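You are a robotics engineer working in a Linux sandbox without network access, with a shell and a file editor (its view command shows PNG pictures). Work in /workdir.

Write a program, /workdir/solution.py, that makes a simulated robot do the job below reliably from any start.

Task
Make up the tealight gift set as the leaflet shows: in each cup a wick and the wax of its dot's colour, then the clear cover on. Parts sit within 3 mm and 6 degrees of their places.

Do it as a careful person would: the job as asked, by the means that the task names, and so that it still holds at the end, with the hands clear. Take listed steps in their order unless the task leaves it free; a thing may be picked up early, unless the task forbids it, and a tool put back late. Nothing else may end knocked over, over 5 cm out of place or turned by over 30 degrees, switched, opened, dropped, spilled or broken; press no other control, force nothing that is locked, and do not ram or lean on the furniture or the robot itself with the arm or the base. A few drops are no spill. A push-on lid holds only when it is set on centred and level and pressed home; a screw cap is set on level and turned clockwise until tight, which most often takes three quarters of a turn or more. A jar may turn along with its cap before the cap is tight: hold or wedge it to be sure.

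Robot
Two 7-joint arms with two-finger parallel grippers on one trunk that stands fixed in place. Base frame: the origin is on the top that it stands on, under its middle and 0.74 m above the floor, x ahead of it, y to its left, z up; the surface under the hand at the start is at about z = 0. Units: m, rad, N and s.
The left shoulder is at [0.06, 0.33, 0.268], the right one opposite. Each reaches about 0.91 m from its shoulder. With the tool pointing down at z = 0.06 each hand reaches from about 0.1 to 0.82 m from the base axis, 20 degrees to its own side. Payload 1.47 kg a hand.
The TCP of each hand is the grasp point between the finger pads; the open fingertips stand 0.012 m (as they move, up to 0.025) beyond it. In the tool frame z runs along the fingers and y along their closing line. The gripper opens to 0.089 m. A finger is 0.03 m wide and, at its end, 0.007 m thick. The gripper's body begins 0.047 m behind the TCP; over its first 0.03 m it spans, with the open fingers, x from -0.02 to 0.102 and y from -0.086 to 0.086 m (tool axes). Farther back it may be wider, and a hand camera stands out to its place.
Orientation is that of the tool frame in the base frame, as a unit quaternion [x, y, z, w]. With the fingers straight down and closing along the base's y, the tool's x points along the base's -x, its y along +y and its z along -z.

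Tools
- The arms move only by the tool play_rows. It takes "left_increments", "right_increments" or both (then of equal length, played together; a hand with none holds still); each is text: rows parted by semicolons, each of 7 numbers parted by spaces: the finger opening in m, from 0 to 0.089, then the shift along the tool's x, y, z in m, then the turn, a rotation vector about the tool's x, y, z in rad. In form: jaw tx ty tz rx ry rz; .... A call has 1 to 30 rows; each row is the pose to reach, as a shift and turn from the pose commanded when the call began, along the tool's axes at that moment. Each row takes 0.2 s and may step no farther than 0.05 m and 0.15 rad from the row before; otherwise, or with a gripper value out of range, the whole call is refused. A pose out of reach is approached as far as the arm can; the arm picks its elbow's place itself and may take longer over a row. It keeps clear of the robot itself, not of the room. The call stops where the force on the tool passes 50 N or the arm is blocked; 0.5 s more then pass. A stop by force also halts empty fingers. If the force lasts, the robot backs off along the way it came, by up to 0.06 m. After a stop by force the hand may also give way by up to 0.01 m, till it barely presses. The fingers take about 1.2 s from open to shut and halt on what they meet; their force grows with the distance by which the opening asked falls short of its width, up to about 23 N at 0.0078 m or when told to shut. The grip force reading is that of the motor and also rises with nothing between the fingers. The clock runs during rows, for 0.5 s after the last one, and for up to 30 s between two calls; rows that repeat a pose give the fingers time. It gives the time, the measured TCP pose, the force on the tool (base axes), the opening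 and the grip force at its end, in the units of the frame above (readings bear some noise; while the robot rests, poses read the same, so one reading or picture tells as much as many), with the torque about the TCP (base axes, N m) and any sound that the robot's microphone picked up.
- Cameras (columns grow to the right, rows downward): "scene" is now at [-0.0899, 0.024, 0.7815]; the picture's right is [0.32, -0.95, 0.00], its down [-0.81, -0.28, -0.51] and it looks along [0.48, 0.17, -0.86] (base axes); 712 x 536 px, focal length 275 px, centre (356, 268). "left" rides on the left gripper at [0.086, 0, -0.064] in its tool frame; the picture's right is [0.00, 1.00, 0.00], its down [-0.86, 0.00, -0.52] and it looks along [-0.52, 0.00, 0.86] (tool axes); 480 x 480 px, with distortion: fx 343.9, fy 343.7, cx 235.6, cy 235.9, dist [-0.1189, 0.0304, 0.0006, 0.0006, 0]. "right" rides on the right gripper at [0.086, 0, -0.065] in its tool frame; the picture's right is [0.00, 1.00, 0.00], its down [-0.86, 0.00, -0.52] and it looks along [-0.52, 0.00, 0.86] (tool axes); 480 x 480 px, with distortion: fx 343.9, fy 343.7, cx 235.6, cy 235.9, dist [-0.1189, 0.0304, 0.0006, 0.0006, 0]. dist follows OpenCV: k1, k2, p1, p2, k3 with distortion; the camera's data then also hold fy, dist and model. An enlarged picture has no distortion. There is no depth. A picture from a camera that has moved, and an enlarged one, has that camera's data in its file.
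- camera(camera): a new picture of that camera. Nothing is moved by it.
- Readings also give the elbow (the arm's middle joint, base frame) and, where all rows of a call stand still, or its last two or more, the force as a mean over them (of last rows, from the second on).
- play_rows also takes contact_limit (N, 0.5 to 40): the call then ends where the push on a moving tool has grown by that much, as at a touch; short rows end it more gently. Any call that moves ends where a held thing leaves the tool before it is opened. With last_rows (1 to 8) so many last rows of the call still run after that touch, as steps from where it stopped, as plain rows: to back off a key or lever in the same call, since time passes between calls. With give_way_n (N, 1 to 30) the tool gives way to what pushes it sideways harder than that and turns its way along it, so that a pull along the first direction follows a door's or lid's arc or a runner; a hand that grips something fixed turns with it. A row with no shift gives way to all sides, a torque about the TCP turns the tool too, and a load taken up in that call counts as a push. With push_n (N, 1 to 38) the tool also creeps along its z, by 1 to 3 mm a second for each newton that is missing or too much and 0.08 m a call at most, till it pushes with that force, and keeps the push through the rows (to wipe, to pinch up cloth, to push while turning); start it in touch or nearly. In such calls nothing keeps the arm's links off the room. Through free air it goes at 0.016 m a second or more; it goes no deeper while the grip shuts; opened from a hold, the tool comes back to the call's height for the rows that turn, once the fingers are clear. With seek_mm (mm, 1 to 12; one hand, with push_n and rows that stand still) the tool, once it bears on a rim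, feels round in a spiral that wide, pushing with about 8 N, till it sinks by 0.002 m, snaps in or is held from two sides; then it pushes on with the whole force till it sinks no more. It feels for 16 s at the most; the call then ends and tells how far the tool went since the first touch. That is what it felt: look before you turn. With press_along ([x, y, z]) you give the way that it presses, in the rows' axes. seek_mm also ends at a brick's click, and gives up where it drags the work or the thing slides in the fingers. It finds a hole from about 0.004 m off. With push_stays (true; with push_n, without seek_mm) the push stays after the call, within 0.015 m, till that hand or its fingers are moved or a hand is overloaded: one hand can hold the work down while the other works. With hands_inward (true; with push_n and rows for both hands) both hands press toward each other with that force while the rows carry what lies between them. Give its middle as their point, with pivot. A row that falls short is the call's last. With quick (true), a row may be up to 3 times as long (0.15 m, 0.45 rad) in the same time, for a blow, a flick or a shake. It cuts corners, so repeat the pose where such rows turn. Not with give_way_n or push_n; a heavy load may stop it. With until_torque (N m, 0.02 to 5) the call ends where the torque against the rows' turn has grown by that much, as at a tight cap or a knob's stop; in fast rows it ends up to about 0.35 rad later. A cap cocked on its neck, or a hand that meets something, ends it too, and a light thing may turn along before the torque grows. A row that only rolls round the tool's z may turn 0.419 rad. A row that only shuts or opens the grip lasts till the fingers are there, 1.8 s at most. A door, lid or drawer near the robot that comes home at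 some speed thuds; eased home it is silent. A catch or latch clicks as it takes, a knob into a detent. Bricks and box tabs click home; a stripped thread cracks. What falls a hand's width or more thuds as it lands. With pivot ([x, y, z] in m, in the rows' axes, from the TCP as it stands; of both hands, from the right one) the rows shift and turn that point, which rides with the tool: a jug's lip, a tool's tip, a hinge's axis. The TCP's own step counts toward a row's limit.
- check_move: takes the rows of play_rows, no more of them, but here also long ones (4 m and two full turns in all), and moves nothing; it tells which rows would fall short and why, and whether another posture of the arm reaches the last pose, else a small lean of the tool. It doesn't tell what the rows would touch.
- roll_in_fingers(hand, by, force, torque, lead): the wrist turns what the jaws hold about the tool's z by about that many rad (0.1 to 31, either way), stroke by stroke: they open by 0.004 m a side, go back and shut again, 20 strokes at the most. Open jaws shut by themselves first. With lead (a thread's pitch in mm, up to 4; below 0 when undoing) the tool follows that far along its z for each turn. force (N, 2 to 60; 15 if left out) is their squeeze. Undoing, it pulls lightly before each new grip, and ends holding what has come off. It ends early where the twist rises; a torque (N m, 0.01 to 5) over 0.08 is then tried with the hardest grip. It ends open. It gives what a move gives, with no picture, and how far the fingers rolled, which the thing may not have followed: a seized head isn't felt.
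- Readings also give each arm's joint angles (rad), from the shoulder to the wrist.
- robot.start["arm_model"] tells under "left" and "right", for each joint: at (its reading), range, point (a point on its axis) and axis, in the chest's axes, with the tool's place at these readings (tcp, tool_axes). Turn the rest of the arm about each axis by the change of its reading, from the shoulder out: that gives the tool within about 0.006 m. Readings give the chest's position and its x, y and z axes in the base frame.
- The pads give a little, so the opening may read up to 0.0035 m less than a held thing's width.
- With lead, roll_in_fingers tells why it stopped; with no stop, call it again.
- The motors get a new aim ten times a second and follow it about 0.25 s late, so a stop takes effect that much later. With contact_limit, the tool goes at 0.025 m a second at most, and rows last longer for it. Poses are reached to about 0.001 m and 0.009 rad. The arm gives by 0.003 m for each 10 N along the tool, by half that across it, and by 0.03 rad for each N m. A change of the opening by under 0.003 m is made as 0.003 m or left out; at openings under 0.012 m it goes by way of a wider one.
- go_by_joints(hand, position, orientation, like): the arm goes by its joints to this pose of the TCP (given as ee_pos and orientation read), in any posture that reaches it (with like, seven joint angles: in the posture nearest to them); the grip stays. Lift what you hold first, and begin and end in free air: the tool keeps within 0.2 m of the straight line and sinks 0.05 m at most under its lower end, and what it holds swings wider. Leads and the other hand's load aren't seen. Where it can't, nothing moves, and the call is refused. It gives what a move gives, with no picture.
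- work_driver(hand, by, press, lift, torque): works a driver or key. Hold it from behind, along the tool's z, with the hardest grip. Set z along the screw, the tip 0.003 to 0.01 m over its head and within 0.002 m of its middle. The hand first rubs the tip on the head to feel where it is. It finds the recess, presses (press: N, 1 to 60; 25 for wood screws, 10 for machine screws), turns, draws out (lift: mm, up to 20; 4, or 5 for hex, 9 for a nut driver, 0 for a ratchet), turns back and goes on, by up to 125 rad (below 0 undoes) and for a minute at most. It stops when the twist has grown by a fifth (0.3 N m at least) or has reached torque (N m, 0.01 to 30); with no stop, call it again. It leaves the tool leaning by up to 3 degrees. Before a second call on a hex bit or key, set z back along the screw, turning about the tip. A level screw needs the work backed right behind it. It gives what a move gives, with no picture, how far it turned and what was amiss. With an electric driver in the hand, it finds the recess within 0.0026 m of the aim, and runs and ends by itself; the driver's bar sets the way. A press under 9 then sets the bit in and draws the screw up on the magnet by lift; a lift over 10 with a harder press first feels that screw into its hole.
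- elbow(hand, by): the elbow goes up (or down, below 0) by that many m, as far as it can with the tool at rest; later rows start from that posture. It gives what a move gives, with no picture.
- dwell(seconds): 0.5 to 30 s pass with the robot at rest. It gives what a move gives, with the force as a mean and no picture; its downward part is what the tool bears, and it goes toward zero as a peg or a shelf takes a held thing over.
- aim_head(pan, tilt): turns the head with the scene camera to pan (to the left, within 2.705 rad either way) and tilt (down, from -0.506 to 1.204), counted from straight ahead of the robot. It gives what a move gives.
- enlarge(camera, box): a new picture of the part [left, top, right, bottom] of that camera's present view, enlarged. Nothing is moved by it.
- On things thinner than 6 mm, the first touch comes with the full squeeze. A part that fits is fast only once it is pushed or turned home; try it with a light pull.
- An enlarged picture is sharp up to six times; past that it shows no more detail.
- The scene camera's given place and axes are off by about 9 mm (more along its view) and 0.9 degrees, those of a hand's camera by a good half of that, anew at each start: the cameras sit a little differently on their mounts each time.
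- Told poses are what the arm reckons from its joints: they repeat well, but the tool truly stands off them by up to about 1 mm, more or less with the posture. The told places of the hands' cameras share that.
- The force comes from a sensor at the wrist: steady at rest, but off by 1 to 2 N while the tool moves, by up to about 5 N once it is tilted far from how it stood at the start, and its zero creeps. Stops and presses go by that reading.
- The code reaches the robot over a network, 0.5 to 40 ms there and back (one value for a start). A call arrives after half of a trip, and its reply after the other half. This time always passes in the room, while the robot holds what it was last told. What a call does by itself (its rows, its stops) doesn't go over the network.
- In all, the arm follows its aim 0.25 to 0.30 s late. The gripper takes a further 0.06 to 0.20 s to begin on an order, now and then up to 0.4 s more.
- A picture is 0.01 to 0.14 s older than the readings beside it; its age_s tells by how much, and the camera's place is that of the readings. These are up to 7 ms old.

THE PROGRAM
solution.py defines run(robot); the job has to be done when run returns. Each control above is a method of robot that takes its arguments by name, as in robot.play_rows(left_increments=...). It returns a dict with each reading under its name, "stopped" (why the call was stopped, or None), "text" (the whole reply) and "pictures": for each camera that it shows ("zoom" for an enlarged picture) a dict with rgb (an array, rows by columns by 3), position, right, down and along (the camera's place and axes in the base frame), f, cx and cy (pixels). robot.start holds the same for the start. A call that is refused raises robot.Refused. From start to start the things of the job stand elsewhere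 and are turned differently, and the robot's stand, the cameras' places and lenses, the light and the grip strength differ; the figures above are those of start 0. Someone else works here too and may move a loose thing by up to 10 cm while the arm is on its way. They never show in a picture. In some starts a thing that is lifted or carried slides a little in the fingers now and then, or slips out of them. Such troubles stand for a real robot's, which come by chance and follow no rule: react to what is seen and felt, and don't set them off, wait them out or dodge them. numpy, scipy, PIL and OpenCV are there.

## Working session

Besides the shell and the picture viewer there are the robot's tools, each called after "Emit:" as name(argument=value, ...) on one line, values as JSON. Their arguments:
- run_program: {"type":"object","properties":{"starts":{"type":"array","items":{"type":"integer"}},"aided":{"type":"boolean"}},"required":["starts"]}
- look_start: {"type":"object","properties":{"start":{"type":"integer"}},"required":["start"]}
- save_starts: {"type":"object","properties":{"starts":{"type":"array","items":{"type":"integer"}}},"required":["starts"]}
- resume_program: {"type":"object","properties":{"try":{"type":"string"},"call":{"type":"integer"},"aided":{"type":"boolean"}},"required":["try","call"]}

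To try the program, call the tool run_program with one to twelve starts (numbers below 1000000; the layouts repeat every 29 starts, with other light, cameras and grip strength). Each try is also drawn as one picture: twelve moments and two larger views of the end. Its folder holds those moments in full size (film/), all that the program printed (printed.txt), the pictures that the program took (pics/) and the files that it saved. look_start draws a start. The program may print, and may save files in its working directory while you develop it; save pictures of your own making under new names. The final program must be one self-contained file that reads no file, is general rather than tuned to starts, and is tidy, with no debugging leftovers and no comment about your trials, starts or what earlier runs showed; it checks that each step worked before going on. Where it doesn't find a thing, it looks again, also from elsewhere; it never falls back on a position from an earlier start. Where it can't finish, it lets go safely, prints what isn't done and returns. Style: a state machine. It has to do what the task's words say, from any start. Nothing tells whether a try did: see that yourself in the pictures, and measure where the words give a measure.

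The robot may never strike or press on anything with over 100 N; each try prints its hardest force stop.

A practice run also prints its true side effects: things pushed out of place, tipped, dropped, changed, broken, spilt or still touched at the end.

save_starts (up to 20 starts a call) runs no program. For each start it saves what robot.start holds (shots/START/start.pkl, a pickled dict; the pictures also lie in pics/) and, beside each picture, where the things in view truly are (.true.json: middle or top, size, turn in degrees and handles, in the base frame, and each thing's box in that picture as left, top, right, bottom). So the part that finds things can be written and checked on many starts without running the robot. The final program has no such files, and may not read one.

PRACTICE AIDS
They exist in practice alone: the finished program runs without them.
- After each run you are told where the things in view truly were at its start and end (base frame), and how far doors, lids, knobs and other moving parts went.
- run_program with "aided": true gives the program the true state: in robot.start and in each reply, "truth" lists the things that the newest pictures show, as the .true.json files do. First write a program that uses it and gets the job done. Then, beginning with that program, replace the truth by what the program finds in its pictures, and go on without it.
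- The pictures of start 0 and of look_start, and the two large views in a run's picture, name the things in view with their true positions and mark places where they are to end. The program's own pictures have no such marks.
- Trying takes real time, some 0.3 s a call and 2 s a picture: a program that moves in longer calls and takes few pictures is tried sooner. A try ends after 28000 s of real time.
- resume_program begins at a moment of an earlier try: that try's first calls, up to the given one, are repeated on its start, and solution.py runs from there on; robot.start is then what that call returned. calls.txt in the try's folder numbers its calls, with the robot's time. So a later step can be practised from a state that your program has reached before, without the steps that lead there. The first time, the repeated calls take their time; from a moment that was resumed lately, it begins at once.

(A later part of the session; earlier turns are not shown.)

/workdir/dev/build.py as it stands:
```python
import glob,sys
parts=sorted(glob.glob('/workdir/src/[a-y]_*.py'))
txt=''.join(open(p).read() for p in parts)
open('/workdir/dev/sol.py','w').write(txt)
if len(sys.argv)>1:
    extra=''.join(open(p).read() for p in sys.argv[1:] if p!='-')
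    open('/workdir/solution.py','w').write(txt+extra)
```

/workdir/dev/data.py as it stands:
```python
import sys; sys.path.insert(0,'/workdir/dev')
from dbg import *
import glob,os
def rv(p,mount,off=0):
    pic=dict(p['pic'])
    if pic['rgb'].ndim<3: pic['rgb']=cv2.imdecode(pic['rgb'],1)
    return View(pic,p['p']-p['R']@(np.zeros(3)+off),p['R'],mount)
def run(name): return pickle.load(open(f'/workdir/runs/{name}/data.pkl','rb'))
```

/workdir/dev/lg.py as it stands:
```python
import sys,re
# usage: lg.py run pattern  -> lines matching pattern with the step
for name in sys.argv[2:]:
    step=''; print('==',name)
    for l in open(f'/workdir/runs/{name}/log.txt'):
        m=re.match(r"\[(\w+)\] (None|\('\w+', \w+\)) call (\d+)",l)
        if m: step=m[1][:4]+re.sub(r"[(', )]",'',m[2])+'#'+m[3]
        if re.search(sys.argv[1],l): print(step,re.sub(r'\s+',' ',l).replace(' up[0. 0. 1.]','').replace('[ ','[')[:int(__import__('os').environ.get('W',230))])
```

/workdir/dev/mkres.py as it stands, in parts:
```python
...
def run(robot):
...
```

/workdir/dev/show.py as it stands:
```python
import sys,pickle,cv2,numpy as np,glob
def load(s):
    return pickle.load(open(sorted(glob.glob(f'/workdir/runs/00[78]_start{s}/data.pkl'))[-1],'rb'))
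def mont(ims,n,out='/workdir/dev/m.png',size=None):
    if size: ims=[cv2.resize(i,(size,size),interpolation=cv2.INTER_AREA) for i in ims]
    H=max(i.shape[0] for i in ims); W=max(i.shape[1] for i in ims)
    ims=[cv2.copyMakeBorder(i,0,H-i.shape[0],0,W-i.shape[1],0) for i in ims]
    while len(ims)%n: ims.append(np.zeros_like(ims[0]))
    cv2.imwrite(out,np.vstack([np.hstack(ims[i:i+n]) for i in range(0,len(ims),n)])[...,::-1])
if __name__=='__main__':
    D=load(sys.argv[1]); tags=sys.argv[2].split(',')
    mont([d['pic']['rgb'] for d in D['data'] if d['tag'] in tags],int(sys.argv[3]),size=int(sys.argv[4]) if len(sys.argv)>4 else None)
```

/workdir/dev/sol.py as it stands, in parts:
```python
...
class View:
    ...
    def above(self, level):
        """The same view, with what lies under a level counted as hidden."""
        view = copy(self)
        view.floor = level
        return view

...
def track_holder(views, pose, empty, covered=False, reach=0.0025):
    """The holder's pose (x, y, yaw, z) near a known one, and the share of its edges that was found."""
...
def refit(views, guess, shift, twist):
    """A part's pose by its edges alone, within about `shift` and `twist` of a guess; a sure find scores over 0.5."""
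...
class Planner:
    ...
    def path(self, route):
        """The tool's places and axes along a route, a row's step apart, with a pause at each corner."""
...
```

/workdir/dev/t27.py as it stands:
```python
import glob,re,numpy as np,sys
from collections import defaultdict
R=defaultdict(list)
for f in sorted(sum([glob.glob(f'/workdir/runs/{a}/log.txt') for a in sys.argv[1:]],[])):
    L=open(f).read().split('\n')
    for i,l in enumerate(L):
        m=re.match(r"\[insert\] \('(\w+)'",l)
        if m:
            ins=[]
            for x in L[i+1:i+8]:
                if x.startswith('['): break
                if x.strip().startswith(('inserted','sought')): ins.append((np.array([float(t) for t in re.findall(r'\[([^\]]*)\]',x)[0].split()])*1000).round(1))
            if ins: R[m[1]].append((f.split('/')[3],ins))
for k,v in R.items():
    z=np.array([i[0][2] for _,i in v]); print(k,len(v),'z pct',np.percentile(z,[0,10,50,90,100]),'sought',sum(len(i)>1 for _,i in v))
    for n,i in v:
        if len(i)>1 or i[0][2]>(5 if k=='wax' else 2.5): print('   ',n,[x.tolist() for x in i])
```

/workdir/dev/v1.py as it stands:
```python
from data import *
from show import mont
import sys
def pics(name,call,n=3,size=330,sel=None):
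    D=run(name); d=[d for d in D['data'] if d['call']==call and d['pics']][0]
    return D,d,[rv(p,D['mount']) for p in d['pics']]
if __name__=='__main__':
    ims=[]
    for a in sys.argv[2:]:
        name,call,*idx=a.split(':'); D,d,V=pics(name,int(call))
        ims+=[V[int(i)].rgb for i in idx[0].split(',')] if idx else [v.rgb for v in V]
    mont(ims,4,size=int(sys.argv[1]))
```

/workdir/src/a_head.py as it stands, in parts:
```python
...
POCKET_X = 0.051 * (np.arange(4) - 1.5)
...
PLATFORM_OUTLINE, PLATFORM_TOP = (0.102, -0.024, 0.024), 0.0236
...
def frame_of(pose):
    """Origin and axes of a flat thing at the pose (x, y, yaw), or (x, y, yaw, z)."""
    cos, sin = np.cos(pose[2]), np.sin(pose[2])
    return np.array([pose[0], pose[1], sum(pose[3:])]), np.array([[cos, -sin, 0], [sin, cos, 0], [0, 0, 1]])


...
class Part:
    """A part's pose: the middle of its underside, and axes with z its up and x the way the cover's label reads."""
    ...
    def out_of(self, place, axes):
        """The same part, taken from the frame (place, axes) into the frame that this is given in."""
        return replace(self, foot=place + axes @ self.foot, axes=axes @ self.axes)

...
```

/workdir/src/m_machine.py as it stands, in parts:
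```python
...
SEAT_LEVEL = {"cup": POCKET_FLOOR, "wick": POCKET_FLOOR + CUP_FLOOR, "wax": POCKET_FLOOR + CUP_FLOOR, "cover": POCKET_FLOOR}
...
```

```bash
cd /workdir/dev && W=230 python3 lg.py 'SETBACK|stop:' 026_start285 026_start288 026_start290 026_start293 026_start295 | grep -v "push on the tool\|contact" | head -60; tail -n 45 ../runs/026_start288/log.txt | cut -c1-260
```

```text
== 026_start285
graswick1#320  !! SETBACK the fingers met something w 0.014 
graswick1#411  !! SETBACK the fingers missed the part w 0.0 
graswax2#731  !! SETBACK the part has been moved w 0.0481 
== 026_start288
insecoverNone#572  #578 play_rows stop: None [] p [0.2685, 0.269, 0.0642] F [4.5, -3.3, 6.3] w 0.0535 ["left joints allow a turn about the tool's z of: [3.84, -3.665]", 'the left tool went since the first touch: [-0.0107, -0.0024, -0.0022]'] 
vericoverNone#581  !! SETBACK the part doesn't sit right w 0.0888 
== 026_start290
grascup2#119  !! SETBACK the part has been moved w 0.052 
carrwick0#446  #447 play_rows stop: stopped in row 6 (left hand): the held thing left the tool; the commanded pose is now the measured one [] p [0.4213, 0.3971, 0.1367] F [-0.3, -0.8, -0.1] w 0.0 
carrwick0#446  !! SETBACK the move was cut short w 0.0 
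insecoverNone#762  #768 play_rows stop: stopped in row 6 (left hand): it sank and bears again, or is held from two sides; the commanded pose is now the measured one [] p [0.2685, 0.2677, 0.068] F [-0.1, -1.1, -0.5] w 0.0532 ["left joints allow a tu
insecoverNone#762  !! SETBACK the part doesn't go in w 0.0532 
== 026_start293
veriwick2#297  !! SETBACK the part doesn't sit right w 0.0888 
insewick2#491  !! SETBACK the move was cut short w 0.0024 
graswax3#622  !! SETBACK the fingers missed the part w 0.0308 
== 026_start295
graswax3#452  !! SETBACK the fingers met something w 0.048 
   held <purple [ 1.9  0.  29.7] up[-0.15  0.   -0.99] t171 s0.91> <purple [ 1.1 -0.1 31.9] up[-0.15  0.01 -0.99] t172 s1.00> world <purple [301.  265.5  92.7] up[ 0. -0.  1.] t0 s0.91 err[ 1.  -0.5  1.7] t0><purple [299.9 265.9  90.6] up[ 0.01 -0.01  1.  ] t1
[insert] ('wax', 2) call 492 clock 771 real 1561 cpu 216
   inserted [ 0.0005 -0.0001 -0.0005] [ 0.0003 -0.      0.    ] 
[verify] ('wax', 2) call 501 clock 784 real 1575 cpu 216
   examined ('wax', 2) 0.822 <purple [301.6 265.4  30.5] up[ 0.02 -0.01  1.  ] t1 s0.84 err[-0.4  0.4 -0.5] t0> [ 0.3506  0.1473 -0.2774] 
   examined ('wick', 2) 0.822 <wick [301.3 265.3  37.7] up[0. 0. 1.] t0 s0.00 err[-0.7  0.3 -0.3] t0> [0. 0. 0.] 
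   examined ('cup', 2) 0.822 <cup [301.3 265.3  25.2] up[0. 0. 1.] t0 s0.00 err[-0.7  0.3 -0.8] t0> [0. 0. 0.] 
[locate] ('wax', 3) call 511 clock 795 real 1591 cpu 218
   located <teal [249.7   5.5  21. ] up[0. 0. 1.] t0 s0.98 err[-0.3  0.5  0. ] t0> 
[grasp] ('wax', 3) call 517 clock 805 real 1606 cpu 220
   pick [0.2497 0.0055 0.0505] [ 0.  0. -1.] 0.025 <teal [ 0.   0.  29.5] up[ 0.  0. -1.] t180 s0.98> 
   shift [ 0.0008 -0.0009  0.    ] 0.802 
[carry] ('wax', 3) call 528 clock 824 real 1643 cpu 226
   holder [ 0.2769  0.2727 -0.2982  0.0002] 0.674 [([0.276, 0.268, 0.012], -17.0)]
   held <teal [-0.2  0.  30.1] up[ 0.  0. -1.] t180 s0.98> <teal [-1.4  0.  30.8] up[ 0.01  0.   -1.  ] t180 s1.00> world <teal [350.1 250.7  92.2] up[0. 0. 1.] t0 s0.98 err[ 1.1 -0.3  0.2] t0><teal [348.9 251.   91.5] up[0.01 0.   1.  ] t0 s1.00 err[-0.1  0. 
[insert] ('wax', 3) call 532 clock 828 real 1652 cpu 227
   inserted [-0.0004 -0.0005 -0.0014] [0.0004 0.0006 0.    ] 
[verify] ('wax', 3) call 541 clock 841 real 1667 cpu 227
   examined ('wax', 3) 0.759 <teal [350.  250.1  30.4] up[ 0.01 -0.01  1.  ] t1 s0.84 err[-0.   0.1 -0.6] t0> [ 0.1479 -0.4841 -0.3321] 
   examined ('wick', 3) 0.759 <wick [349.8 250.6  37.7] up[0. 0. 1.] t0 s0.00 err[-1.2 -0.4 -0.3] t0> [0. 0. 0.] 
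   examined ('cup', 3) 0.759 <cup [349.8 250.6  25.2] up[0. 0. 1.] t0 s0.00 err[-1.2  0.6 -0.8] t0> [0. 0. 0.] 
[locate] ('cover', None) call 551 clock 852 real 1684 cpu 229
   located <cover [400.7 -34.7  30.5] up[-0.01 -0.01  1.  ] t1 s0.85 err[-0.3  0.3 -1.5] t0> 
[grasp] ('cover', None) call 557 clock 862 real 1701 cpu 231
   pick [ 0.4005 -0.0377  0.0552] [ 0.0104  0.1627 -0.9866] 0.083 <cover [ 1.   0.  24.9] up[-0.15 -0.   -0.99] t171 s0.85> 
   shift [0.0001 0.0008 0.    ] 0.650 
[carry] ('cover', None) call 568 clock 878 real 1717 cpu 232
   holder [ 0.2766  0.2726 -0.3014 -0.0003] 0.879 [([0.276, 0.268, 0.012], -17.0)]
   held <cover [ 1.   0.  24.8] up[-0.15 -0.   -0.99] t171 s0.85> <cover [ 1.5 -0.  23.9] up[-0.16 -0.01 -0.99] t171 s0.99> world <cover [270.9 118.2 132.2] up[-0.  0.  1.] t0 s0.85 err[-1.1  0.2 -0.8] t1><cover [271.5 118.  133. ] up[-0.01  0.01  1.  ] t1 s0.
[insert] ('cover', None) call 572 clock 883 real 1728 cpu 233
   inserted [0.0007 0.     0.0037] [0. 0. 0.] 
   sought {'give_way_n': 2} [ 0.0005 -0.0002  0.0035] 
   #578 play_rows stop: None [] p [0.2685, 0.269, 0.0642] F [4.5, -3.3, 6.3] w 0.0535 ["left joints allow a turn about the tool's z of: [3.84, -3.665]", 'the left tool went since the first touch: [-0.0107, -0.0024, -0.0022]']
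   sought {'seek_mm': 4} [-0.0102 -0.0027  0.0016] 
[verify] ('cover', None) call 581 clock 912 real 1786 cpu 233
   examined ('cover', None) 0.295 None None 
  !! SETBACK the part doesn't sit right w 0.0888
[recover] ('cover', None) call 589 clock 922 real 1798 cpu 235
[survey] ('cover', None) call 591 clock 925 real 1800 cpu 235
   holder [ 0.2667  0.2695 -0.2815  0.0003] 0.772 [([0.266, 0.265, 0.012], -16.0)]
[inspect] ('cover', None) call 623 clock 961 real 1837 cpu 238
   examined ('cover', None) 0.810 <cover [266.1 269.7  38.4] up[-0.   -0.02  1.  ] t1 s0.46 err[-0.9 -0.3 -0.6] t0> [-0.8005 -0.1614 -0.1161] 
[take_stock] ('cover', None) call 629 clock 971 real 1852 cpu 240
      loose 0 missing [] []
[finish] None call 629 clock 971 real 1872 cpu 247
```

View /workdir/runs/026_start289/film.png

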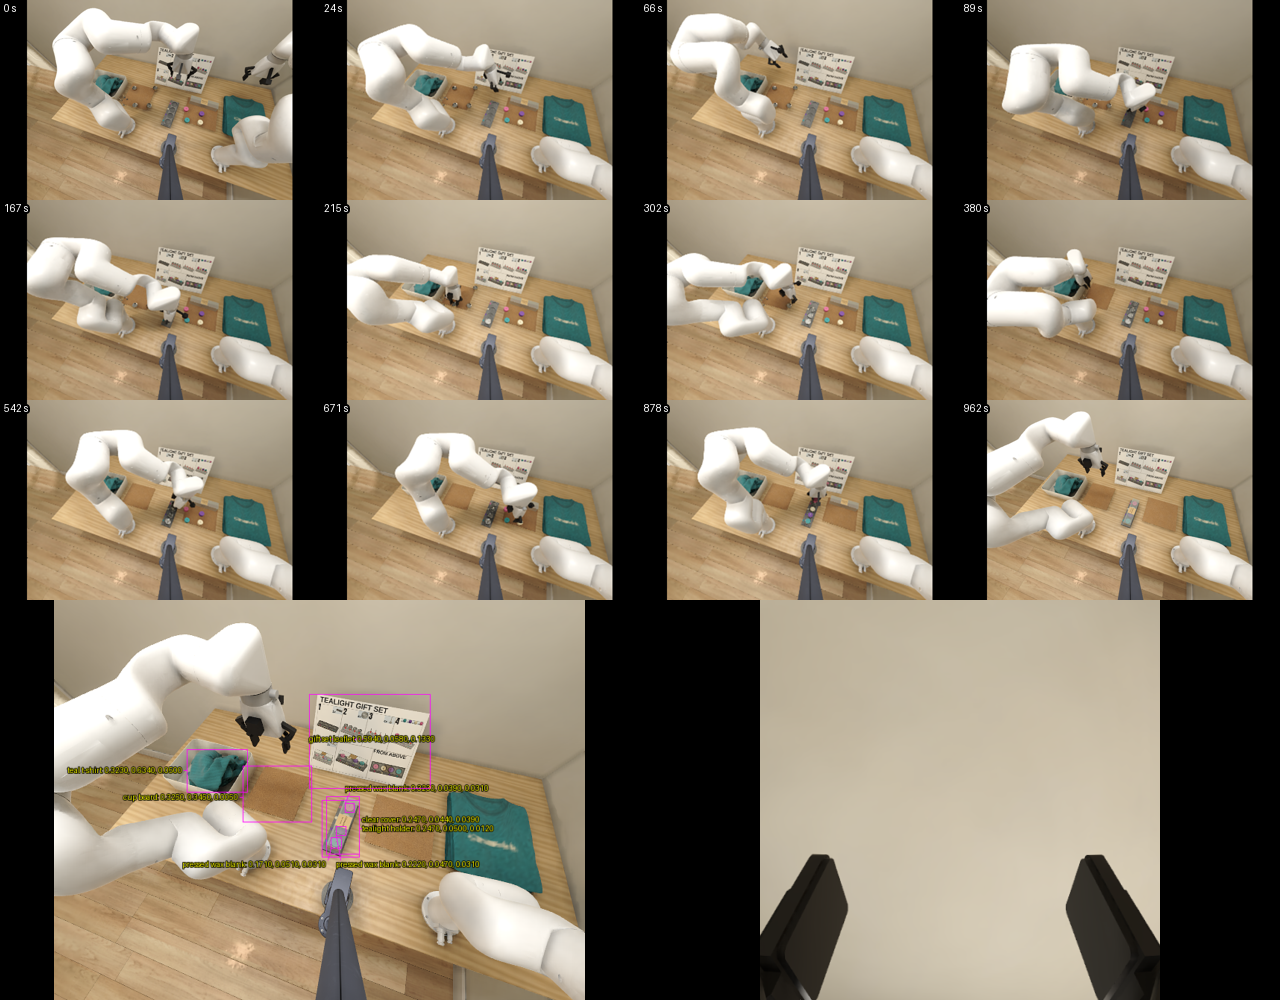

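```bash
cd /workdir/dev && grep -n -A30 "^\[grasp\] ('cover'" ../runs/026_start290/log.txt | cut -c1-420 | head -40; grep -A4 "^\[carry\] ('cover'" ../runs/026_start288/log.txt | cut -c1-420; python3 t27.py '026*'
```

```text
216:[grasp] ('cover', None) call 747 clock 1188 real 2227 cpu 392
217-   pick [0.4069 0.0716 0.058 ] [-0.0021  0.1422 -0.9898] 0.071 <cover [ 1.  -0.  24.9] up[-0.15  0.   -0.99] t171 s0.92> 
218-   shift [-0.0003 -0.0005  0.    ] 0.709 
219-[carry] ('cover', None) call 758 clock 1204 real 2238 cpu 393
220-   holder [ 0.2653  0.2683 -2.9888  0.0001] 0.765 [([0.266, 0.274, 0.012], -171.0)]
221-   held <cover [ 1.2  0.  25.2] up[-0.15 -0.   -0.99] t171 s0.92> <cover [ 0.5  0.2 25.8] up[-0.14 -0.01 -0.99] t172 s0.99> world <cover [282.3 423.4 132.1] up[-0.  0.  1.] t0 s0.92 err[ 0.3 -0.6  1.1] t1><cover [281.5 423.1 131.6] up[0.   0.02 1.  ] t1 s0.99 err[-0.5 -0.9  0.6] t1>
222-[insert] ('cover', None) call 762 clock 1210 real 2245 cpu 394
223-   inserted [ 0.0008 -0.0004  0.0034] [0. 0. 0.] 
224-   sought {'give_way_n': 2} [ 0.0009 -0.0002  0.0032] 
225-   #768 play_rows stop: stopped in row 6 (left hand): it sank and bears again, or is held from two sides; the commanded pose is now the measured one [] p [0.2685, 0.2677, 0.068] F [-0.1, -1.1, -0.5] w 0.0532 ["left joints allow a turn about the tool's z of: [4.189, -3.316]", 'the left tool went since the first touch: [-0.0009, -0.0008, 0.0]', 'stopped in row 6 (left hand): it sank and bears again, or is held from
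226-   sought {'seek_mm': 4} [ 0.0001 -0.001   0.0033] 
227-  !! SETBACK the part doesn't go in w 0.0532
228-[recover] ('cover', None) call 768 clock 1225 real 2270 cpu 394
229-[carry] ('cover', None) call 770 clock 1228 real 2273 cpu 394
230-   holder [ 0.2666  0.2676 -2.9881  0.0001] 0.725 [([0.266, 0.273, 0.012], -171.0)]
231-   held <cover [ 0.5  0.2 25.8] up[-0.14 -0.01 -0.99] t172 s0.99> <cover [ 1.   0.1 28.8] up[-0.13 -0.   -0.99] t172 s0.96> world <cover [317.3 195.3 132.4] up[-0. -0.  1.] t0 s0.99 err[-0.7 -0.7  3.4] t1><cover [317.4 195.5 129.4] up[ 0.01 -0.01  1.  ] t1 s0.96 err[-0.6 -0.5  0.4] t1>
232-[insert] ('cover', None) call 774 clock 1230 real 2277 cpu 394
233-   inserted [ 0.0001 -0.0001  0.0002] [0. 0. 0.] 
234-[verify] ('cover', None) call 781 clock 1241 real 2289 cpu 394
235-   examined ('cover', None) 0.672 <cover [267.  267.6  39.1] up[-0.  0.  1.] t0 s0.50 err[ 0.  -0.4  0.1] t0> [ 1.1377 -0.3376  1.482 ] 
236-[finish] None call 789 clock 1251 real 2299 cpu 396
[carry] ('cover', None) call 568 clock 878 real 1717 cpu 232
   holder [ 0.2766  0.2726 -0.3014 -0.0003] 0.879 [([0.276, 0.268, 0.012], -17.0)]
   held <cover [ 1.   0.  24.8] up[-0.15 -0.   -0.99] t171 s0.85> <cover [ 1.5 -0.  23.9] up[-0.16 -0.01 -0.99] t171 s0.99> world <cover [270.9 118.2 132.2] up[-0.  0.  1.] t0 s0.85 err[-1.1  0.2 -0.8] t1><cover [271.5 118.  133. ] up[-0.01  0.01  1.  ] t1 s0.99 err[-0.5  0.   0. ] t1>
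[insert] ('cover', None) call 572 clock 883 real 1728 cpu 233
   inserted [0.0007 0.     0.0037] [0. 0. 0.] 
cup 48 z pct [0.   0.3  0.6  1.16 7.2 ] sought 0
    026_start292 [[0.2, 0.4, 7.2]]
wick 48 z pct [-2.6  -1.13 -0.5   0.33  2.4 ] sought 0
wax 48 z pct [-1.4  -0.73 -0.3   0.87  3.5 ] sought 0
cover 13 z pct [-0.2  -0.18  0.5   2.84  3.7 ] sought 2
    026_start288 [[0.7, 0.0, 3.7], [0.5, -0.2, 3.5], [-10.2, -2.7, 1.6]]
    026_start290 [[0.8, -0.4, 3.4], [0.9, -0.2, 3.2], [0.1, -1.0, 3.3]]
```

```bash
cd /workdir/dev && for x in "285 320" "285 411" "293 297" "293 491" "293 622" "295 452"; do set -- $x; echo "=== $x"; grep -B9 -A5 "call $2 " ../runs/026_start$1/log.txt | cut -c1-250 | grep -v "^\[locate\|examined ('cup\|^\[recover" | tail -n 11; done
```

```text
=== 285 320
   held <wick [ 1.4  0.  30.9] up[-0.15  0.   -0.99] t172 s0.75> <wick [ 1.6 -0.1 30.5] up[-0.15 -0.01 -0.99] t171 s0.95> world <wick [298.  291.8  98.7] up[ 0. -0.  1.] t0 s0.75 err[ 0.   0.8 -0.3] t0><wick [298.2 291.6  99.1] up[0.01 0.   1.  ] t1 
[insert] ('wick', 2) call 291 clock 472 real 987 cpu 148
   inserted [ 0.0008 -0.0001 -0.0006] [0. 0. 0.] 
[verify] ('wick', 2) call 298 clock 483 real 997 cpu 148
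   examined ('wick', 2) 0.865 <wick [298.3 290.8  38.2] up[0.   0.01 1.  ] t1 s0.77 err[-0.7 -0.2  0.2] t0> [ 0.7535 -1.0413  0.3043] 
   located <wick [210.6 627.2  19.2] up[-0.11  0.66  0.74] t42 s0.79 err[-0.4  0.2  1.2] t42> 
[grasp] ('wick', 1) call 320 clock 519 real 1044 cpu 153
   pick [0.1915 0.6387 0.0421] [ 0.3795 -0.5246 -0.7621] 0.948 <wick [-8.7  0.  30.7] up[-0.3   0.   -0.96] t163 s0.79> 
   shift [-0.0003 -0.0005  0.    ] 0.705 
  !! SETBACK the fingers met something w 0.014
[survey] ('wick', 1) call 333 clock 554 real 1105 cpu 162
=== 285 411
   examined ('wick', 2) 0.849 <wick [298.4 291.   38.1] up[-0.  0.  1.] t0 s0.77 err[-0.6  0.   0.1] t0> [ 0.7526 -1.0374  0.1418] 
   examined ('wick', 3) 0.872 <wick [247.4 288.2  37.9] up[-0.  0.  1.] t0 s0.73 err[ 0.4  0.2 -0.1] t0> [ 0.3661 -1.058  -0.0346] 
[take_stock] ('wick', 1) call 401 clock 642 real 1236 cpu 175
      loose 7 missing [] ['<wick [375.2 619.7   5.2] up[ 0.21  0.97 -0.12] t97 s0.79 err[ 0.2 -0.3  1.2] t99>', '<wick [210.7 625.9  19.6] up[-0.11  0.6   0.79] t37 s0.77 err[-0.3 -0.1  0.6] t41>']
   located <wick [210.1 626.4  19.3] up[-0.11  0.64  0.76] t41 s0.81 err[-0.9  0.4  0.3] t41> 
[grasp] ('wick', 1) call 411 clock 690 real 1483 cpu 245
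   pick [0.1956 0.6289 0.0466] [ 0.3638 -0.2925 -0.8844] 0.816 <wick [-7.2 -0.  30.1] up[-0.43 -0.   -0.9 ] t154 s0.81> 
   shift [0.0004 0.     0.    ] 0.646 
  !! SETBACK the fingers missed the part w 0.0
[survey] ('wick', 1) call 424 clock 720 real 1559 cpu 256
=== 293 297
   pick [0.2382 0.4497 0.0583] [-0.2559  0.1478 -0.9553] 0.290 <wick [ 3.3 -0.  30.7] up[-0.3   0.   -0.96] t163 s0.79> 
   shift [0.0002 0.0005 0.    ] 0.740 
[carry] ('wick', 2) call 286 clock 459 real 941 cpu 128
   holder [ 0.2922  0.0703 -2.7799  0.0001] 0.775 [([0.29, 0.075, 0.012], -159.0)]
   held <wick [ 3.3  0.  30.8] up[-0.29  0.   -0.96] t163 s0.79> <wick [ 2.   0.2 31.7] up[-0.28  0.01 -0.96] t164 s0.99> world <wick [267.7  61.2  99.6] up[0. 0. 1.] t0 s0.79 err[-0.3  0.2 -0.4] t0><wick [267.2  62.6  99.1] up[-0.01 -0.01  1.  ] t1 
[insert] ('wick', 2) call 290 clock 464 real 950 cpu 129
   inserted [ 0.0002 -0.0007  0.    ] [0. 0. 0.] 
[verify] ('wick', 2) call 297 clock 474 real 959 cpu 129
   examined ('wick', 2) 0.709 None None 
  !! SETBACK the part doesn't sit right w 0.0888
[survey] ('wick', 2) call 309 clock 489 real 978 cpu 131
=== 293 491
[grasp] ('wick', 2) call 476 clock 795 real 1749 cpu 308
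   pick [0.4347 0.4642 0.0502] [ 0.  0. -1.] 0.115 <wick [ 0.   0.  31.2] up[ 0.  0. -1.] t180 s0.76> 
   shift [0.0001 0.0006 0.    ] 0.647 
[carry] ('wick', 2) call 487 clock 819 real 1791 cpu 316
   holder [ 0.2922  0.0705 -2.7819 -0.    ] 0.880 [([0.29, 0.075, 0.012], -159.0)]
   held <wick [ 0.1  0.  32. ] up[-0.  0. -1.] t180 s0.76> <wick [ 1.5  0.3 31.1] up[ 0.02  0.01 -1.  ] t178 s0.93> world <wick [268.7  61.7  99.6] up[0.   0.01 1.  ] t0 s0.76 err[ 0.7  0.7 -0.4] t0><wick [267.2  61.6 100.5] up[-0.03  0.01  1.  ] t2 
[insert] ('wick', 2) call 491 clock 824 real 1800 cpu 317
  !! SETBACK the move was cut short w 0.0024
[survey] ('wick', 2) call 493 clock 827 real 1804 cpu 317
   holder [ 0.2924  0.0705 -2.7816  0.0001] 0.722 [([0.29, 0.075, 0.012], -159.0)]
[inspect] ('wick', 2) call 522 clock 867 real 1860 cpu 319
=== 293 622
   held <wick [-0.3  0.  31.7] up[-0.  0. -1.] t180 s0.83> <wick [-0.3  0.2 31.1] up[-0.02  0.01 -1.  ] t179 s0.90> world <wick [362.6  98.   98.2] up[0. 0. 1.] t0 s0.83 err[-0.4  1.  -0.8] t0><wick [362.4  98.   98.8] up[-0.01  0.02  1.  ] t1 s0.90 
[insert] ('wick', 0) call 599 clock 1005 real 2084 cpu 381
   inserted [ 0.0001 -0.0004 -0.0009] [0. 0. 0.] 
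[verify] ('wick', 0) call 606 clock 1016 real 2096 cpu 381
   examined ('wick', 0) 0.706 <wick [364.1  96.   38.3] up[-0.  0.  1.] t0 s0.74 err[0.1 0.  0.3] t0> [ 0.3174 -1.2904  0.3916] 
   located <teal [226.  -79.4  21. ] up[0. 0. 1.] t0 s0.95 err[-0.   0.6  0. ] t0> 
[grasp] ('wax', 3) call 622 clock 1038 real 2118 cpu 385
   pick [ 0.226  -0.0794  0.0505] [ 0.  0. -1.] 0.026 <teal [ 0.   0.  29.5] up[ 0.  0. -1.] t180 s0.95> 
   shift [ 0.    -0.001  0.   ] 0.815 
  !! SETBACK the fingers missed the part w 0.0308
[survey] ('wax', 3) call 635 clock 1058 real 2136 cpu 390
=== 295 452
   held <wick [ 0.5  0.  30.9] up[-0.01  0.   -1.  ] t180 s0.87> <wick [ 0.4  0.3 30.5] up[-0.    0.01 -1.  ] t179 s0.86> world <wick [391.6 139.8  99.7] up[0.   0.01 1.  ] t0 s0.87 err[-0.4 -0.2 -0.3] t1><wick [391.4 140.1 100.1] up[-0.01  0.01  1. 
[insert] ('wick', 0) call 429 clock 694 real 1467 cpu 205
   inserted [ 0.     -0.0004 -0.0003] [0. 0. 0.] 
[verify] ('wick', 0) call 436 clock 704 real 1479 cpu 205
   examined ('wick', 0) 0.714 <wick [392.4 139.9  38. ] up[-0. -0.  1.] t0 s0.76 err[ 0.4 -0.1 -0. ] t0> [-0.2395 -0.4485  0.3712] 
   located <teal [260.2 -54.2  21. ] up[0. 0. 1.] t0 s0.91 err[ 0.2 -0.2  0. ] t0> 
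[grasp] ('wax', 3) call 452 clock 725 real 1512 cpu 210
   pick [ 0.2572 -0.055   0.0503] [ 0.1443  0.0387 -0.9888] 0.092 <teal [ 1.3  0.  29.4] up[-0.15  0.   -0.99] t171 s0.91> 
   shift [-0.0005  0.0003  0.    ] 0.802 
  !! SETBACK the fingers met something w 0.048
[survey] ('wax', 3) call 463 clock 744 real 1547 cpu 216
```

```bash
cd /workdir/dev && sed -n '/^\[verify\] (.wick., 2) call 297/,/^\[verify\] (.wick., 0)/p' ../runs/026_start293/log.txt | cut -c1-230 | grep -v "examined ('cup\|^\[recover\|shift\|holder \[" | head -70; python3 v1.py 400 026_start293:286 026_start293:297
```

```text
[verify] ('wick', 2) call 297 clock 474 real 959 cpu 129
   examined ('wick', 2) 0.709 None None 
  !! SETBACK the part doesn't sit right w 0.0888
[survey] ('wick', 2) call 309 clock 489 real 978 cpu 131
[inspect] ('wick', 2) call 340 clock 524 real 1017 cpu 134
   examined ('wick', 0) 0.799 None None 
   examined ('wick', 1) 0.766 None None 
   examined ('wick', 2) 0.694 None None 
   examined ('wick', 3) 0.796 <wick [221.   42.7  38.1] up[-0.    0.02  1.  ] t1 s0.70 err[ 0.  -0.3  0.1] t0> [ 0.0477 -0.7672  0.0663] 
[take_stock] ('wick', 2) call 372 clock 566 real 1088 cpu 143
   close look <wick [ 413.6 -333.1   20.3] up[0.24 0.39 0.89] t27 s0.47> <wick [ 399.6 -329.2   26.9] up[-0.56  0.53  0.64] t50 s0.31> 
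   close look <wick [ 435.2 -281.6    6.4] up[-0.04  1.   -0.06] t93 s0.55> <wick [ 413.6 -300.4    7.7] up[-1.   -0.01  0.01] t90 s0.24> 
   close look <wick [ 393.2 -342.1    4.7] up[ 0.99 -0.   -0.14] t98 s0.57> <wick [ 363.1 -342.1   19. ] up[0. 0. 1.] t0 s0.43> 
   close look <wick [ 382.4 -301.7    5. ] up[-0.97  0.09 -0.2 ] t102 s0.58> <wick [ 410.4 -284.8   21.6] up[0.01 0.96 0.28] t74 s0.45> 
   close look <wick [ 364.  -342.1   28. ] up[0. 0. 1.] t0 s0.62> <wick [ 342.5 -337.4    4.5] up[ 0.99  0.05 -0.15] t99 s0.44> 
   close look <wick [ 416.8 -298.7   10.1] up[-0.99 -0.05  0.14] t82 s0.57> <wick [ 432.5 -282.1    1.4] up[-0.    1.   -0.07] t94 s0.34> 
   close look <wick [ 317.1 -341.8    8.7] up[-1.    0.01  0.06] t86 s0.57> <wick [ 296.1 -341.2   19.1] up[ 0.99 -0.09  0.14] t82 s0.52> 
[search_holder] ('wick', 2) call 432 clock 697 real 1456 cpu 227
   close look <wick [268.8  61.1  39.2] up[0. 0. 1.] t0 s0.57 err[-0.2  0.1  1.2] t7> <wick [268.   61.   33.9] up[0. 0. 1.] t0 s0.45 err[-1.  -0.  -4.1] t7> 
   close look <wick [239.7  34.7  25.7] up[-0.48 -0.87 -0.13] t97 s0.54> <wick [220.6  43.   38.3] up[0. 0. 1.] t0 s0.57 err[-0.4  0.   0.3] t0> 
   close look <wick [303.2 106.6  17.4] up[-0.37 -0.71  0.6 ] t53 s0.51> <wick [301.   98.3  27.6] up[-0.13 -0.71  0.69] t46 s0.44> 
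      loose 7 missing ['wick'] []
[locate] ('wick', 2) call 468 clock 782 real 1728 cpu 305
   located <wick [434.7 464.2  19. ] up[0. 0. 1.] t0 s0.76 err[-0.3  0.2  0. ] t0> 
[grasp] ('wick', 2) call 476 clock 795 real 1749 cpu 308
   pick [0.4347 0.4642 0.0502] [ 0.  0. -1.] 0.115 <wick [ 0.   0.  31.2] up[ 0.  0. -1.] t180 s0.76> 
[carry] ('wick', 2) call 487 clock 819 real 1791 cpu 316
   held <wick [ 0.1  0.  32. ] up[-0.  0. -1.] t180 s0.76> <wick [ 1.5  0.3 31.1] up[ 0.02  0.01 -1.  ] t178 s0.93> world <wick [268.7  61.7  99.6] up[0.   0.01 1.  ] t0 s0.76 err[ 0.7  0.7 -0.4] t0><wick [267.2  61.6 100.5] up[-0
[insert] ('wick', 2) call 491 clock 824 real 1800 cpu 317
  !! SETBACK the move was cut short w 0.0024
[survey] ('wick', 2) call 493 clock 827 real 1804 cpu 317
[inspect] ('wick', 2) call 522 clock 867 real 1860 cpu 319
   examined ('wick', 0) 0.770 None None 
   examined ('wick', 1) 0.775 None None 
   examined ('wick', 2) 0.725 <wick [269.4  60.1  38.6] up[0.   0.01 1.  ] t0 s0.70 err[0.4 0.1 0.6] t0> [ 0.7931 -1.1876  0.5028] 
   examined ('wick', 3) 0.799 <wick [220.9  42.5  37.7] up[-0.  0.  1.] t0 s0.72 err[-0.1 -0.5 -0.3] t0> [ 0.1459 -0.7308  0.0801] 
[take_stock] ('wick', 2) call 555 clock 910 real 1934 cpu 329
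      loose 5 missing ['purple'] []
[carry] ('wick', 1) call 555 clock 910 real 1984 cpu 366
   held <wick [ 1.5  0.3 31.1] up[ 0.02  0.01 -1.  ] t178 s0.93> <wick [ 2.8  0.4 28.8] up[-0.01  0.01 -1.  ] t179 s0.91> world <wick [316.2  79.3  99.3] up[ 0. -0.  1.] t0 s0.93 err[1.2 0.3 1.3] t2><wick [317.4  79.9 101.6] up[-0
[insert] ('wick', 1) call 559 clock 943 real 2012 cpu 367
   inserted [-0.0001  0.0004  0.0024] [0. 0. 0.] 
[verify] ('wick', 1) call 566 clock 953 real 2022 cpu 367
   examined ('wick', 1) 0.703 <wick [313.8  78.7  38. ] up[0.01 0.   1.  ] t0 s0.71 err[-0.2 -0.3 -0. ] t0> [-2.289  -0.5471  0.2024] 
[locate] ('wick', 0) call 576 clock 965 real 2034 cpu 369
   located <wick [443.8 413.   19. ] up[0. 0. 1.] t0 s0.83 err[-0.2  0.   0. ] t0> 
[grasp] ('wick', 0) call 584 clock 977 real 2047 cpu 371
   pick [0.4438 0.413  0.0502] [ 0.  0. -1.] 0.029 <wick [ 0.   0.  31.2] up[ 0.  0. -1.] t180 s0.83> 
[carry] ('wick', 0) call 595 clock 1000 real 2076 cpu 380
   held <wick [-0.3  0.  31.7] up[-0.  0. -1.] t180 s0.83> <wick [-0.3  0.2 31.1] up[-0.02  0.01 -1.  ] t179 s0.90> world <wick [362.6  98.   98.2] up[0. 0. 1.] t0 s0.83 err[-0.4  1.  -0.8] t0><wick [362.4  98.   98.8] up[-0.01  0
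[insert] ('wick', 0) call 599 clock 1005 real 2084 cpu 381
   inserted [ 0.0001 -0.0004 -0.0009] [0. 0. 0.] 
[verify] ('wick', 0) call 606 clock 1016 real 2096 cpu 381
```

View /workdir/dev/m.png

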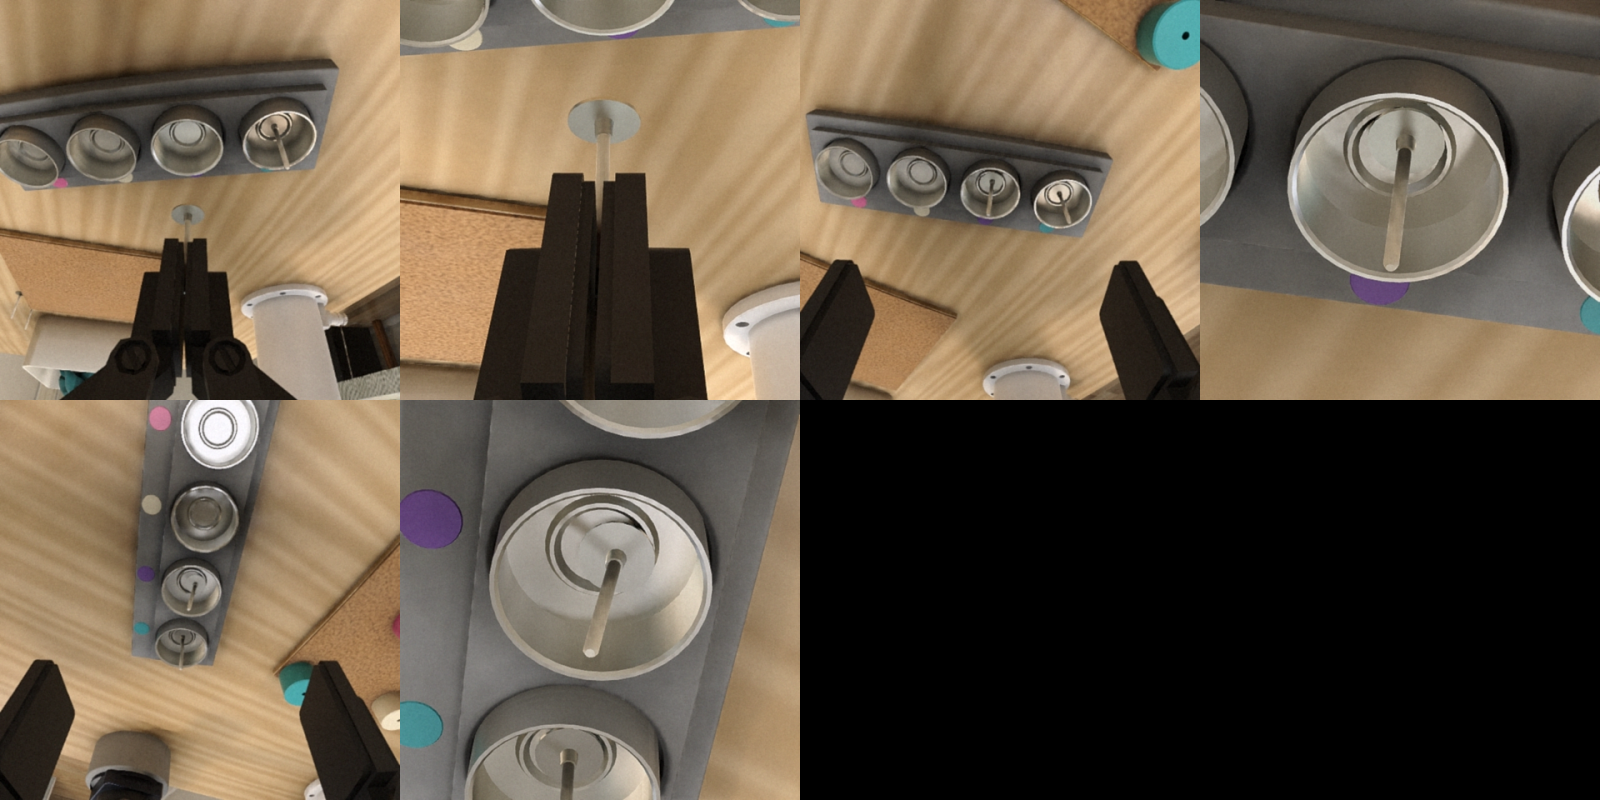

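```bash
cd /workdir/dev && cat data.py mkres.py toff.py | head -120; cat > t30.py <<'EOF'
from data import *
import multiprocessing as mp
cv2.setNumThreads(1)
def load(name):
    try: D=run(name)
    except Exception: return []
    out=[]
    for d in D['data']:
        if d['state'] not in('inspect','verify') or d['step'] is None or d['step'][0]!='wick': continue
        P=d['pics']
        G=[P[i:i+4] for i in range(0,len(P)-3,4)]
        pockets=[d['step'][1]] if d['state']=='verify' else range(4)
        if d['state']=='verify' and d['call']%3 and name!='026_start293': continue
        for g,k in zip(G,pockets):
            if not g[1]['box']: continue
            V=[rv(p,D['mount']) for p in (g[0],g[2])]; E=[rv(p,D['mount']) for p in (g[1],g[3])]
            h,sh=track_holder(V,d['holder'],[],False)
            if sh<0.3: h=d['holder']
            seat=Part('wick',np.array([POCKET_X[k],0,SEAT_LEVEL['wick']])).out_of(*frame_of(h))
            T=[t for p in g for t in p['truth'] if 'wick' in t['name'] and np.linalg.norm(seat.middle-t['centre'])<0.012]
            E=[v.above(PLATFORM_TOP+0.002) for v in E]
            r=[]
            for a,b in((0.002,0.08),(0.003,0.15)):
                p=refit(E,seat,a,b); r+=[p.score,np.degrees(p.tilt),1000*np.linalg.norm(p.middle-seat.middle)]
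            out.append((name,d['call'],k,T[0]['tilt'] if T else -1,*r))
    return out
names=sorted(os.path.basename(n) for n in glob.glob('/workdir/runs/0[12]*') if os.path.basename(n)[:3] in('016','018','020','024','025','026'))
with mp.Pool(2) as p: S=[o for r in p.map(load,names) for o in r]
A=np.array([s[3:] for s in S])
np.set_printoptions(suppress=True,precision=2,linewidth=200)
for nm,m in(('empty',A[:,0]<0),('upright',(A[:,0]>=0)&(A[:,0]<4))):
    print(nm,m.sum()); print(np.percentile(A[m],[0,1,50,99,100],axis=0))
for s in S:
    if s[3]>=4: print(s[:3],np.array(s[3:]))
EOF
time python3 t30.py
```

```text
import sys; sys.path.insert(0,'/workdir/dev')
from dbg import *
import glob,os
def rv(p,mount,off=0):
    pic=dict(p['pic'])
    if pic['rgb'].ndim<3: pic['rgb']=cv2.imdecode(pic['rgb'],1)
    return View(pic,p['p']-p['R']@(np.zeros(3)+off),p['R'],mount)
def run(name): return pickle.load(open(f'/workdir/runs/{name}/data.pkl','rb'))
# python3 mkres.py RUN CALL [extra files]: solution.py that resumes with the recorded knowledge
import sys,subprocess,base64
from data import *
name,call=sys.argv[1],int(sys.argv[2]); D=run(name); L=D['data']
d=[e for e in L if e['call']<=call][-1]
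begun={e['step'][0] for e in L if e['call']<=call and e['state']=='carry'}
st=dict(mount=D['mount'],holder=d['holder'],colours=d['colours'],seated=d['seated'],begun=begun,step=d['step'],start={k:D['start'][k] for k in('arm_model','chest axes','chest position')})
open('/workdir/dev/res.py','w').write(f'''
import base64
ST=pickle.loads(base64.b64decode({base64.b64encode(pickle.dumps(st))!r}))
def run(robot):
    for k,v in ST['start'].items(): robot.start[k]=v
    m=SpyMachine(robot); m.mount[:]=ST['mount']; m.scene.holder=ST['holder']; m.colours=ST['colours']; m.begun=ST['begun']; m.step=ST['step']
    m.scene.seated={{k:Part(*p) for k,p in ST['seated'].items()}}
    m.steps=[*product(LAYERS,np.argsort(columns(placed(m.scene.holder,POCKETS))).tolist()),("cover",None)]
    m.make_room=lambda: m.rise() or m.survey
    try: m.run()
    except KeyboardInterrupt: print('CAP')
    finally: m.save()
    print('calls',m.robot.n,'real',round(time.time()-m.t0))
''')
subprocess.run(['python3','/workdir/dev/build.py','/workdir/dev/spy.py','/workdir/dev/res.py'])
print(d['state'],d['step'],d['held'],begun,len(d['seated']))
from data import *
import sol
def machine(name,call,state=None):
    """offline machine at a recorded state"""
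    D=run(name); L=D['data']; i=[k for k,d in enumerate(L) if d['call']==call and (state is None or d['state']==state)][0]; d=L[i]
    m=Machine(type('R',(),dict(start=D['start']))); m.mount[:]=D['mount']
    m.sweep=[rv(p,m.mount) for p in [e for e in L[:i] if e['state']=='survey' and len(e['pics'])>5][-1]['pics']]
    sc=m.scene; sc.holder=d['holder']; m.colours=d['colours']; m.step=d['step']
    st=[e for e in L[:i+1] if e['state']=='choose'][-1]
    sc.loose=[Part(*p) for p in [e for e in L[:i+1] if e['state']=='choose' and L[L.index(e)-1]['state'] in('take_stock','search_holder')][-1]['loose']] if 0 else [Part(*p) for p in d['loose']]
    sc.seated={k:Part(*p) for k,p in d['seated'].items()}
    j=max(k for k in range(i+1) if L[k]['state']=='choose' and L[k-1]['state'] in('take_stock','search_holder'))
    keep=sc.loose; sc.loose=[Part(*p) for p in L[j]['loose']]; m.map_obstacles(); sc.loose=keep
    if d['part']: m.part=min(sc.loose,key=lambda p:np.linalg.norm(p.foot-d['part'][1])) if sc.loose else None
    m.held=d['held'] and Part(*d['held'])
    q=[mv for e in L[:i] for mv in e.get('moves',[])][-1][2]; m.arm.joints=q; m.arm.place,m.arm.axes=(v[0] for v in m.arm.model.forward(q)[:2])
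    return m,d
if __name__=='__main__':
    for a in sys.argv[1:]:
        name,call=a.split(':'); m,d=machine(name,int(call),'grasp'); t=time.time()
        pose=m.planner.picking(m.part,m.seat(m.step)); print(a,m.part.middle,pose.place,pose.cost,None if pose.joints is None else (pose.axes[:,2],pose.joints),round(time.time()-t))
        if pose.joints is not None:
            m.arm.width=approach_opening(m.part.kind)
            r=m.planner.route(m.planner.beside(pose,-APPROACH*pose.axes[:,2]),m.spheres()); print('route',r and len(r), r and m.planner.path(r)[0][::6].round(2).tolist())
empty 107
[[-1.    0.17  0.41  0.36  0.16  0.18  1.5 ]
 [-1.    0.17  0.59  0.92  0.18  0.68  2.41]
 [-1.    0.23  3.76  3.64  0.26  6.04  5.07]
 [-1.    0.29  8.7   6.08  0.47 24.5  12.13]
 [-1.    0.33 11.51  6.37  0.55 26.61 12.81]]
upright 208
[[0.   0.62 0.04 0.13 0.62 0.02 0.13]
 [0.   0.63 0.05 0.32 0.63 0.04 0.32]
 [0.   0.72 0.39 1.01 0.72 0.37 1.02]
 [0.   0.77 1.07 2.36 0.77 1.1  2.36]
 [0.   0.78 1.13 2.5  0.78 1.23 2.5 ]]
('026_start293', 297, 2) [7.   0.74 7.37 1.5  0.73 7.37 1.5 ]
('026_start293', 340, 2) [7.   0.69 7.14 1.13 0.69 7.14 1.13]
real	5m18.509s
user	7m36.517s
sys	0m45.519s
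```

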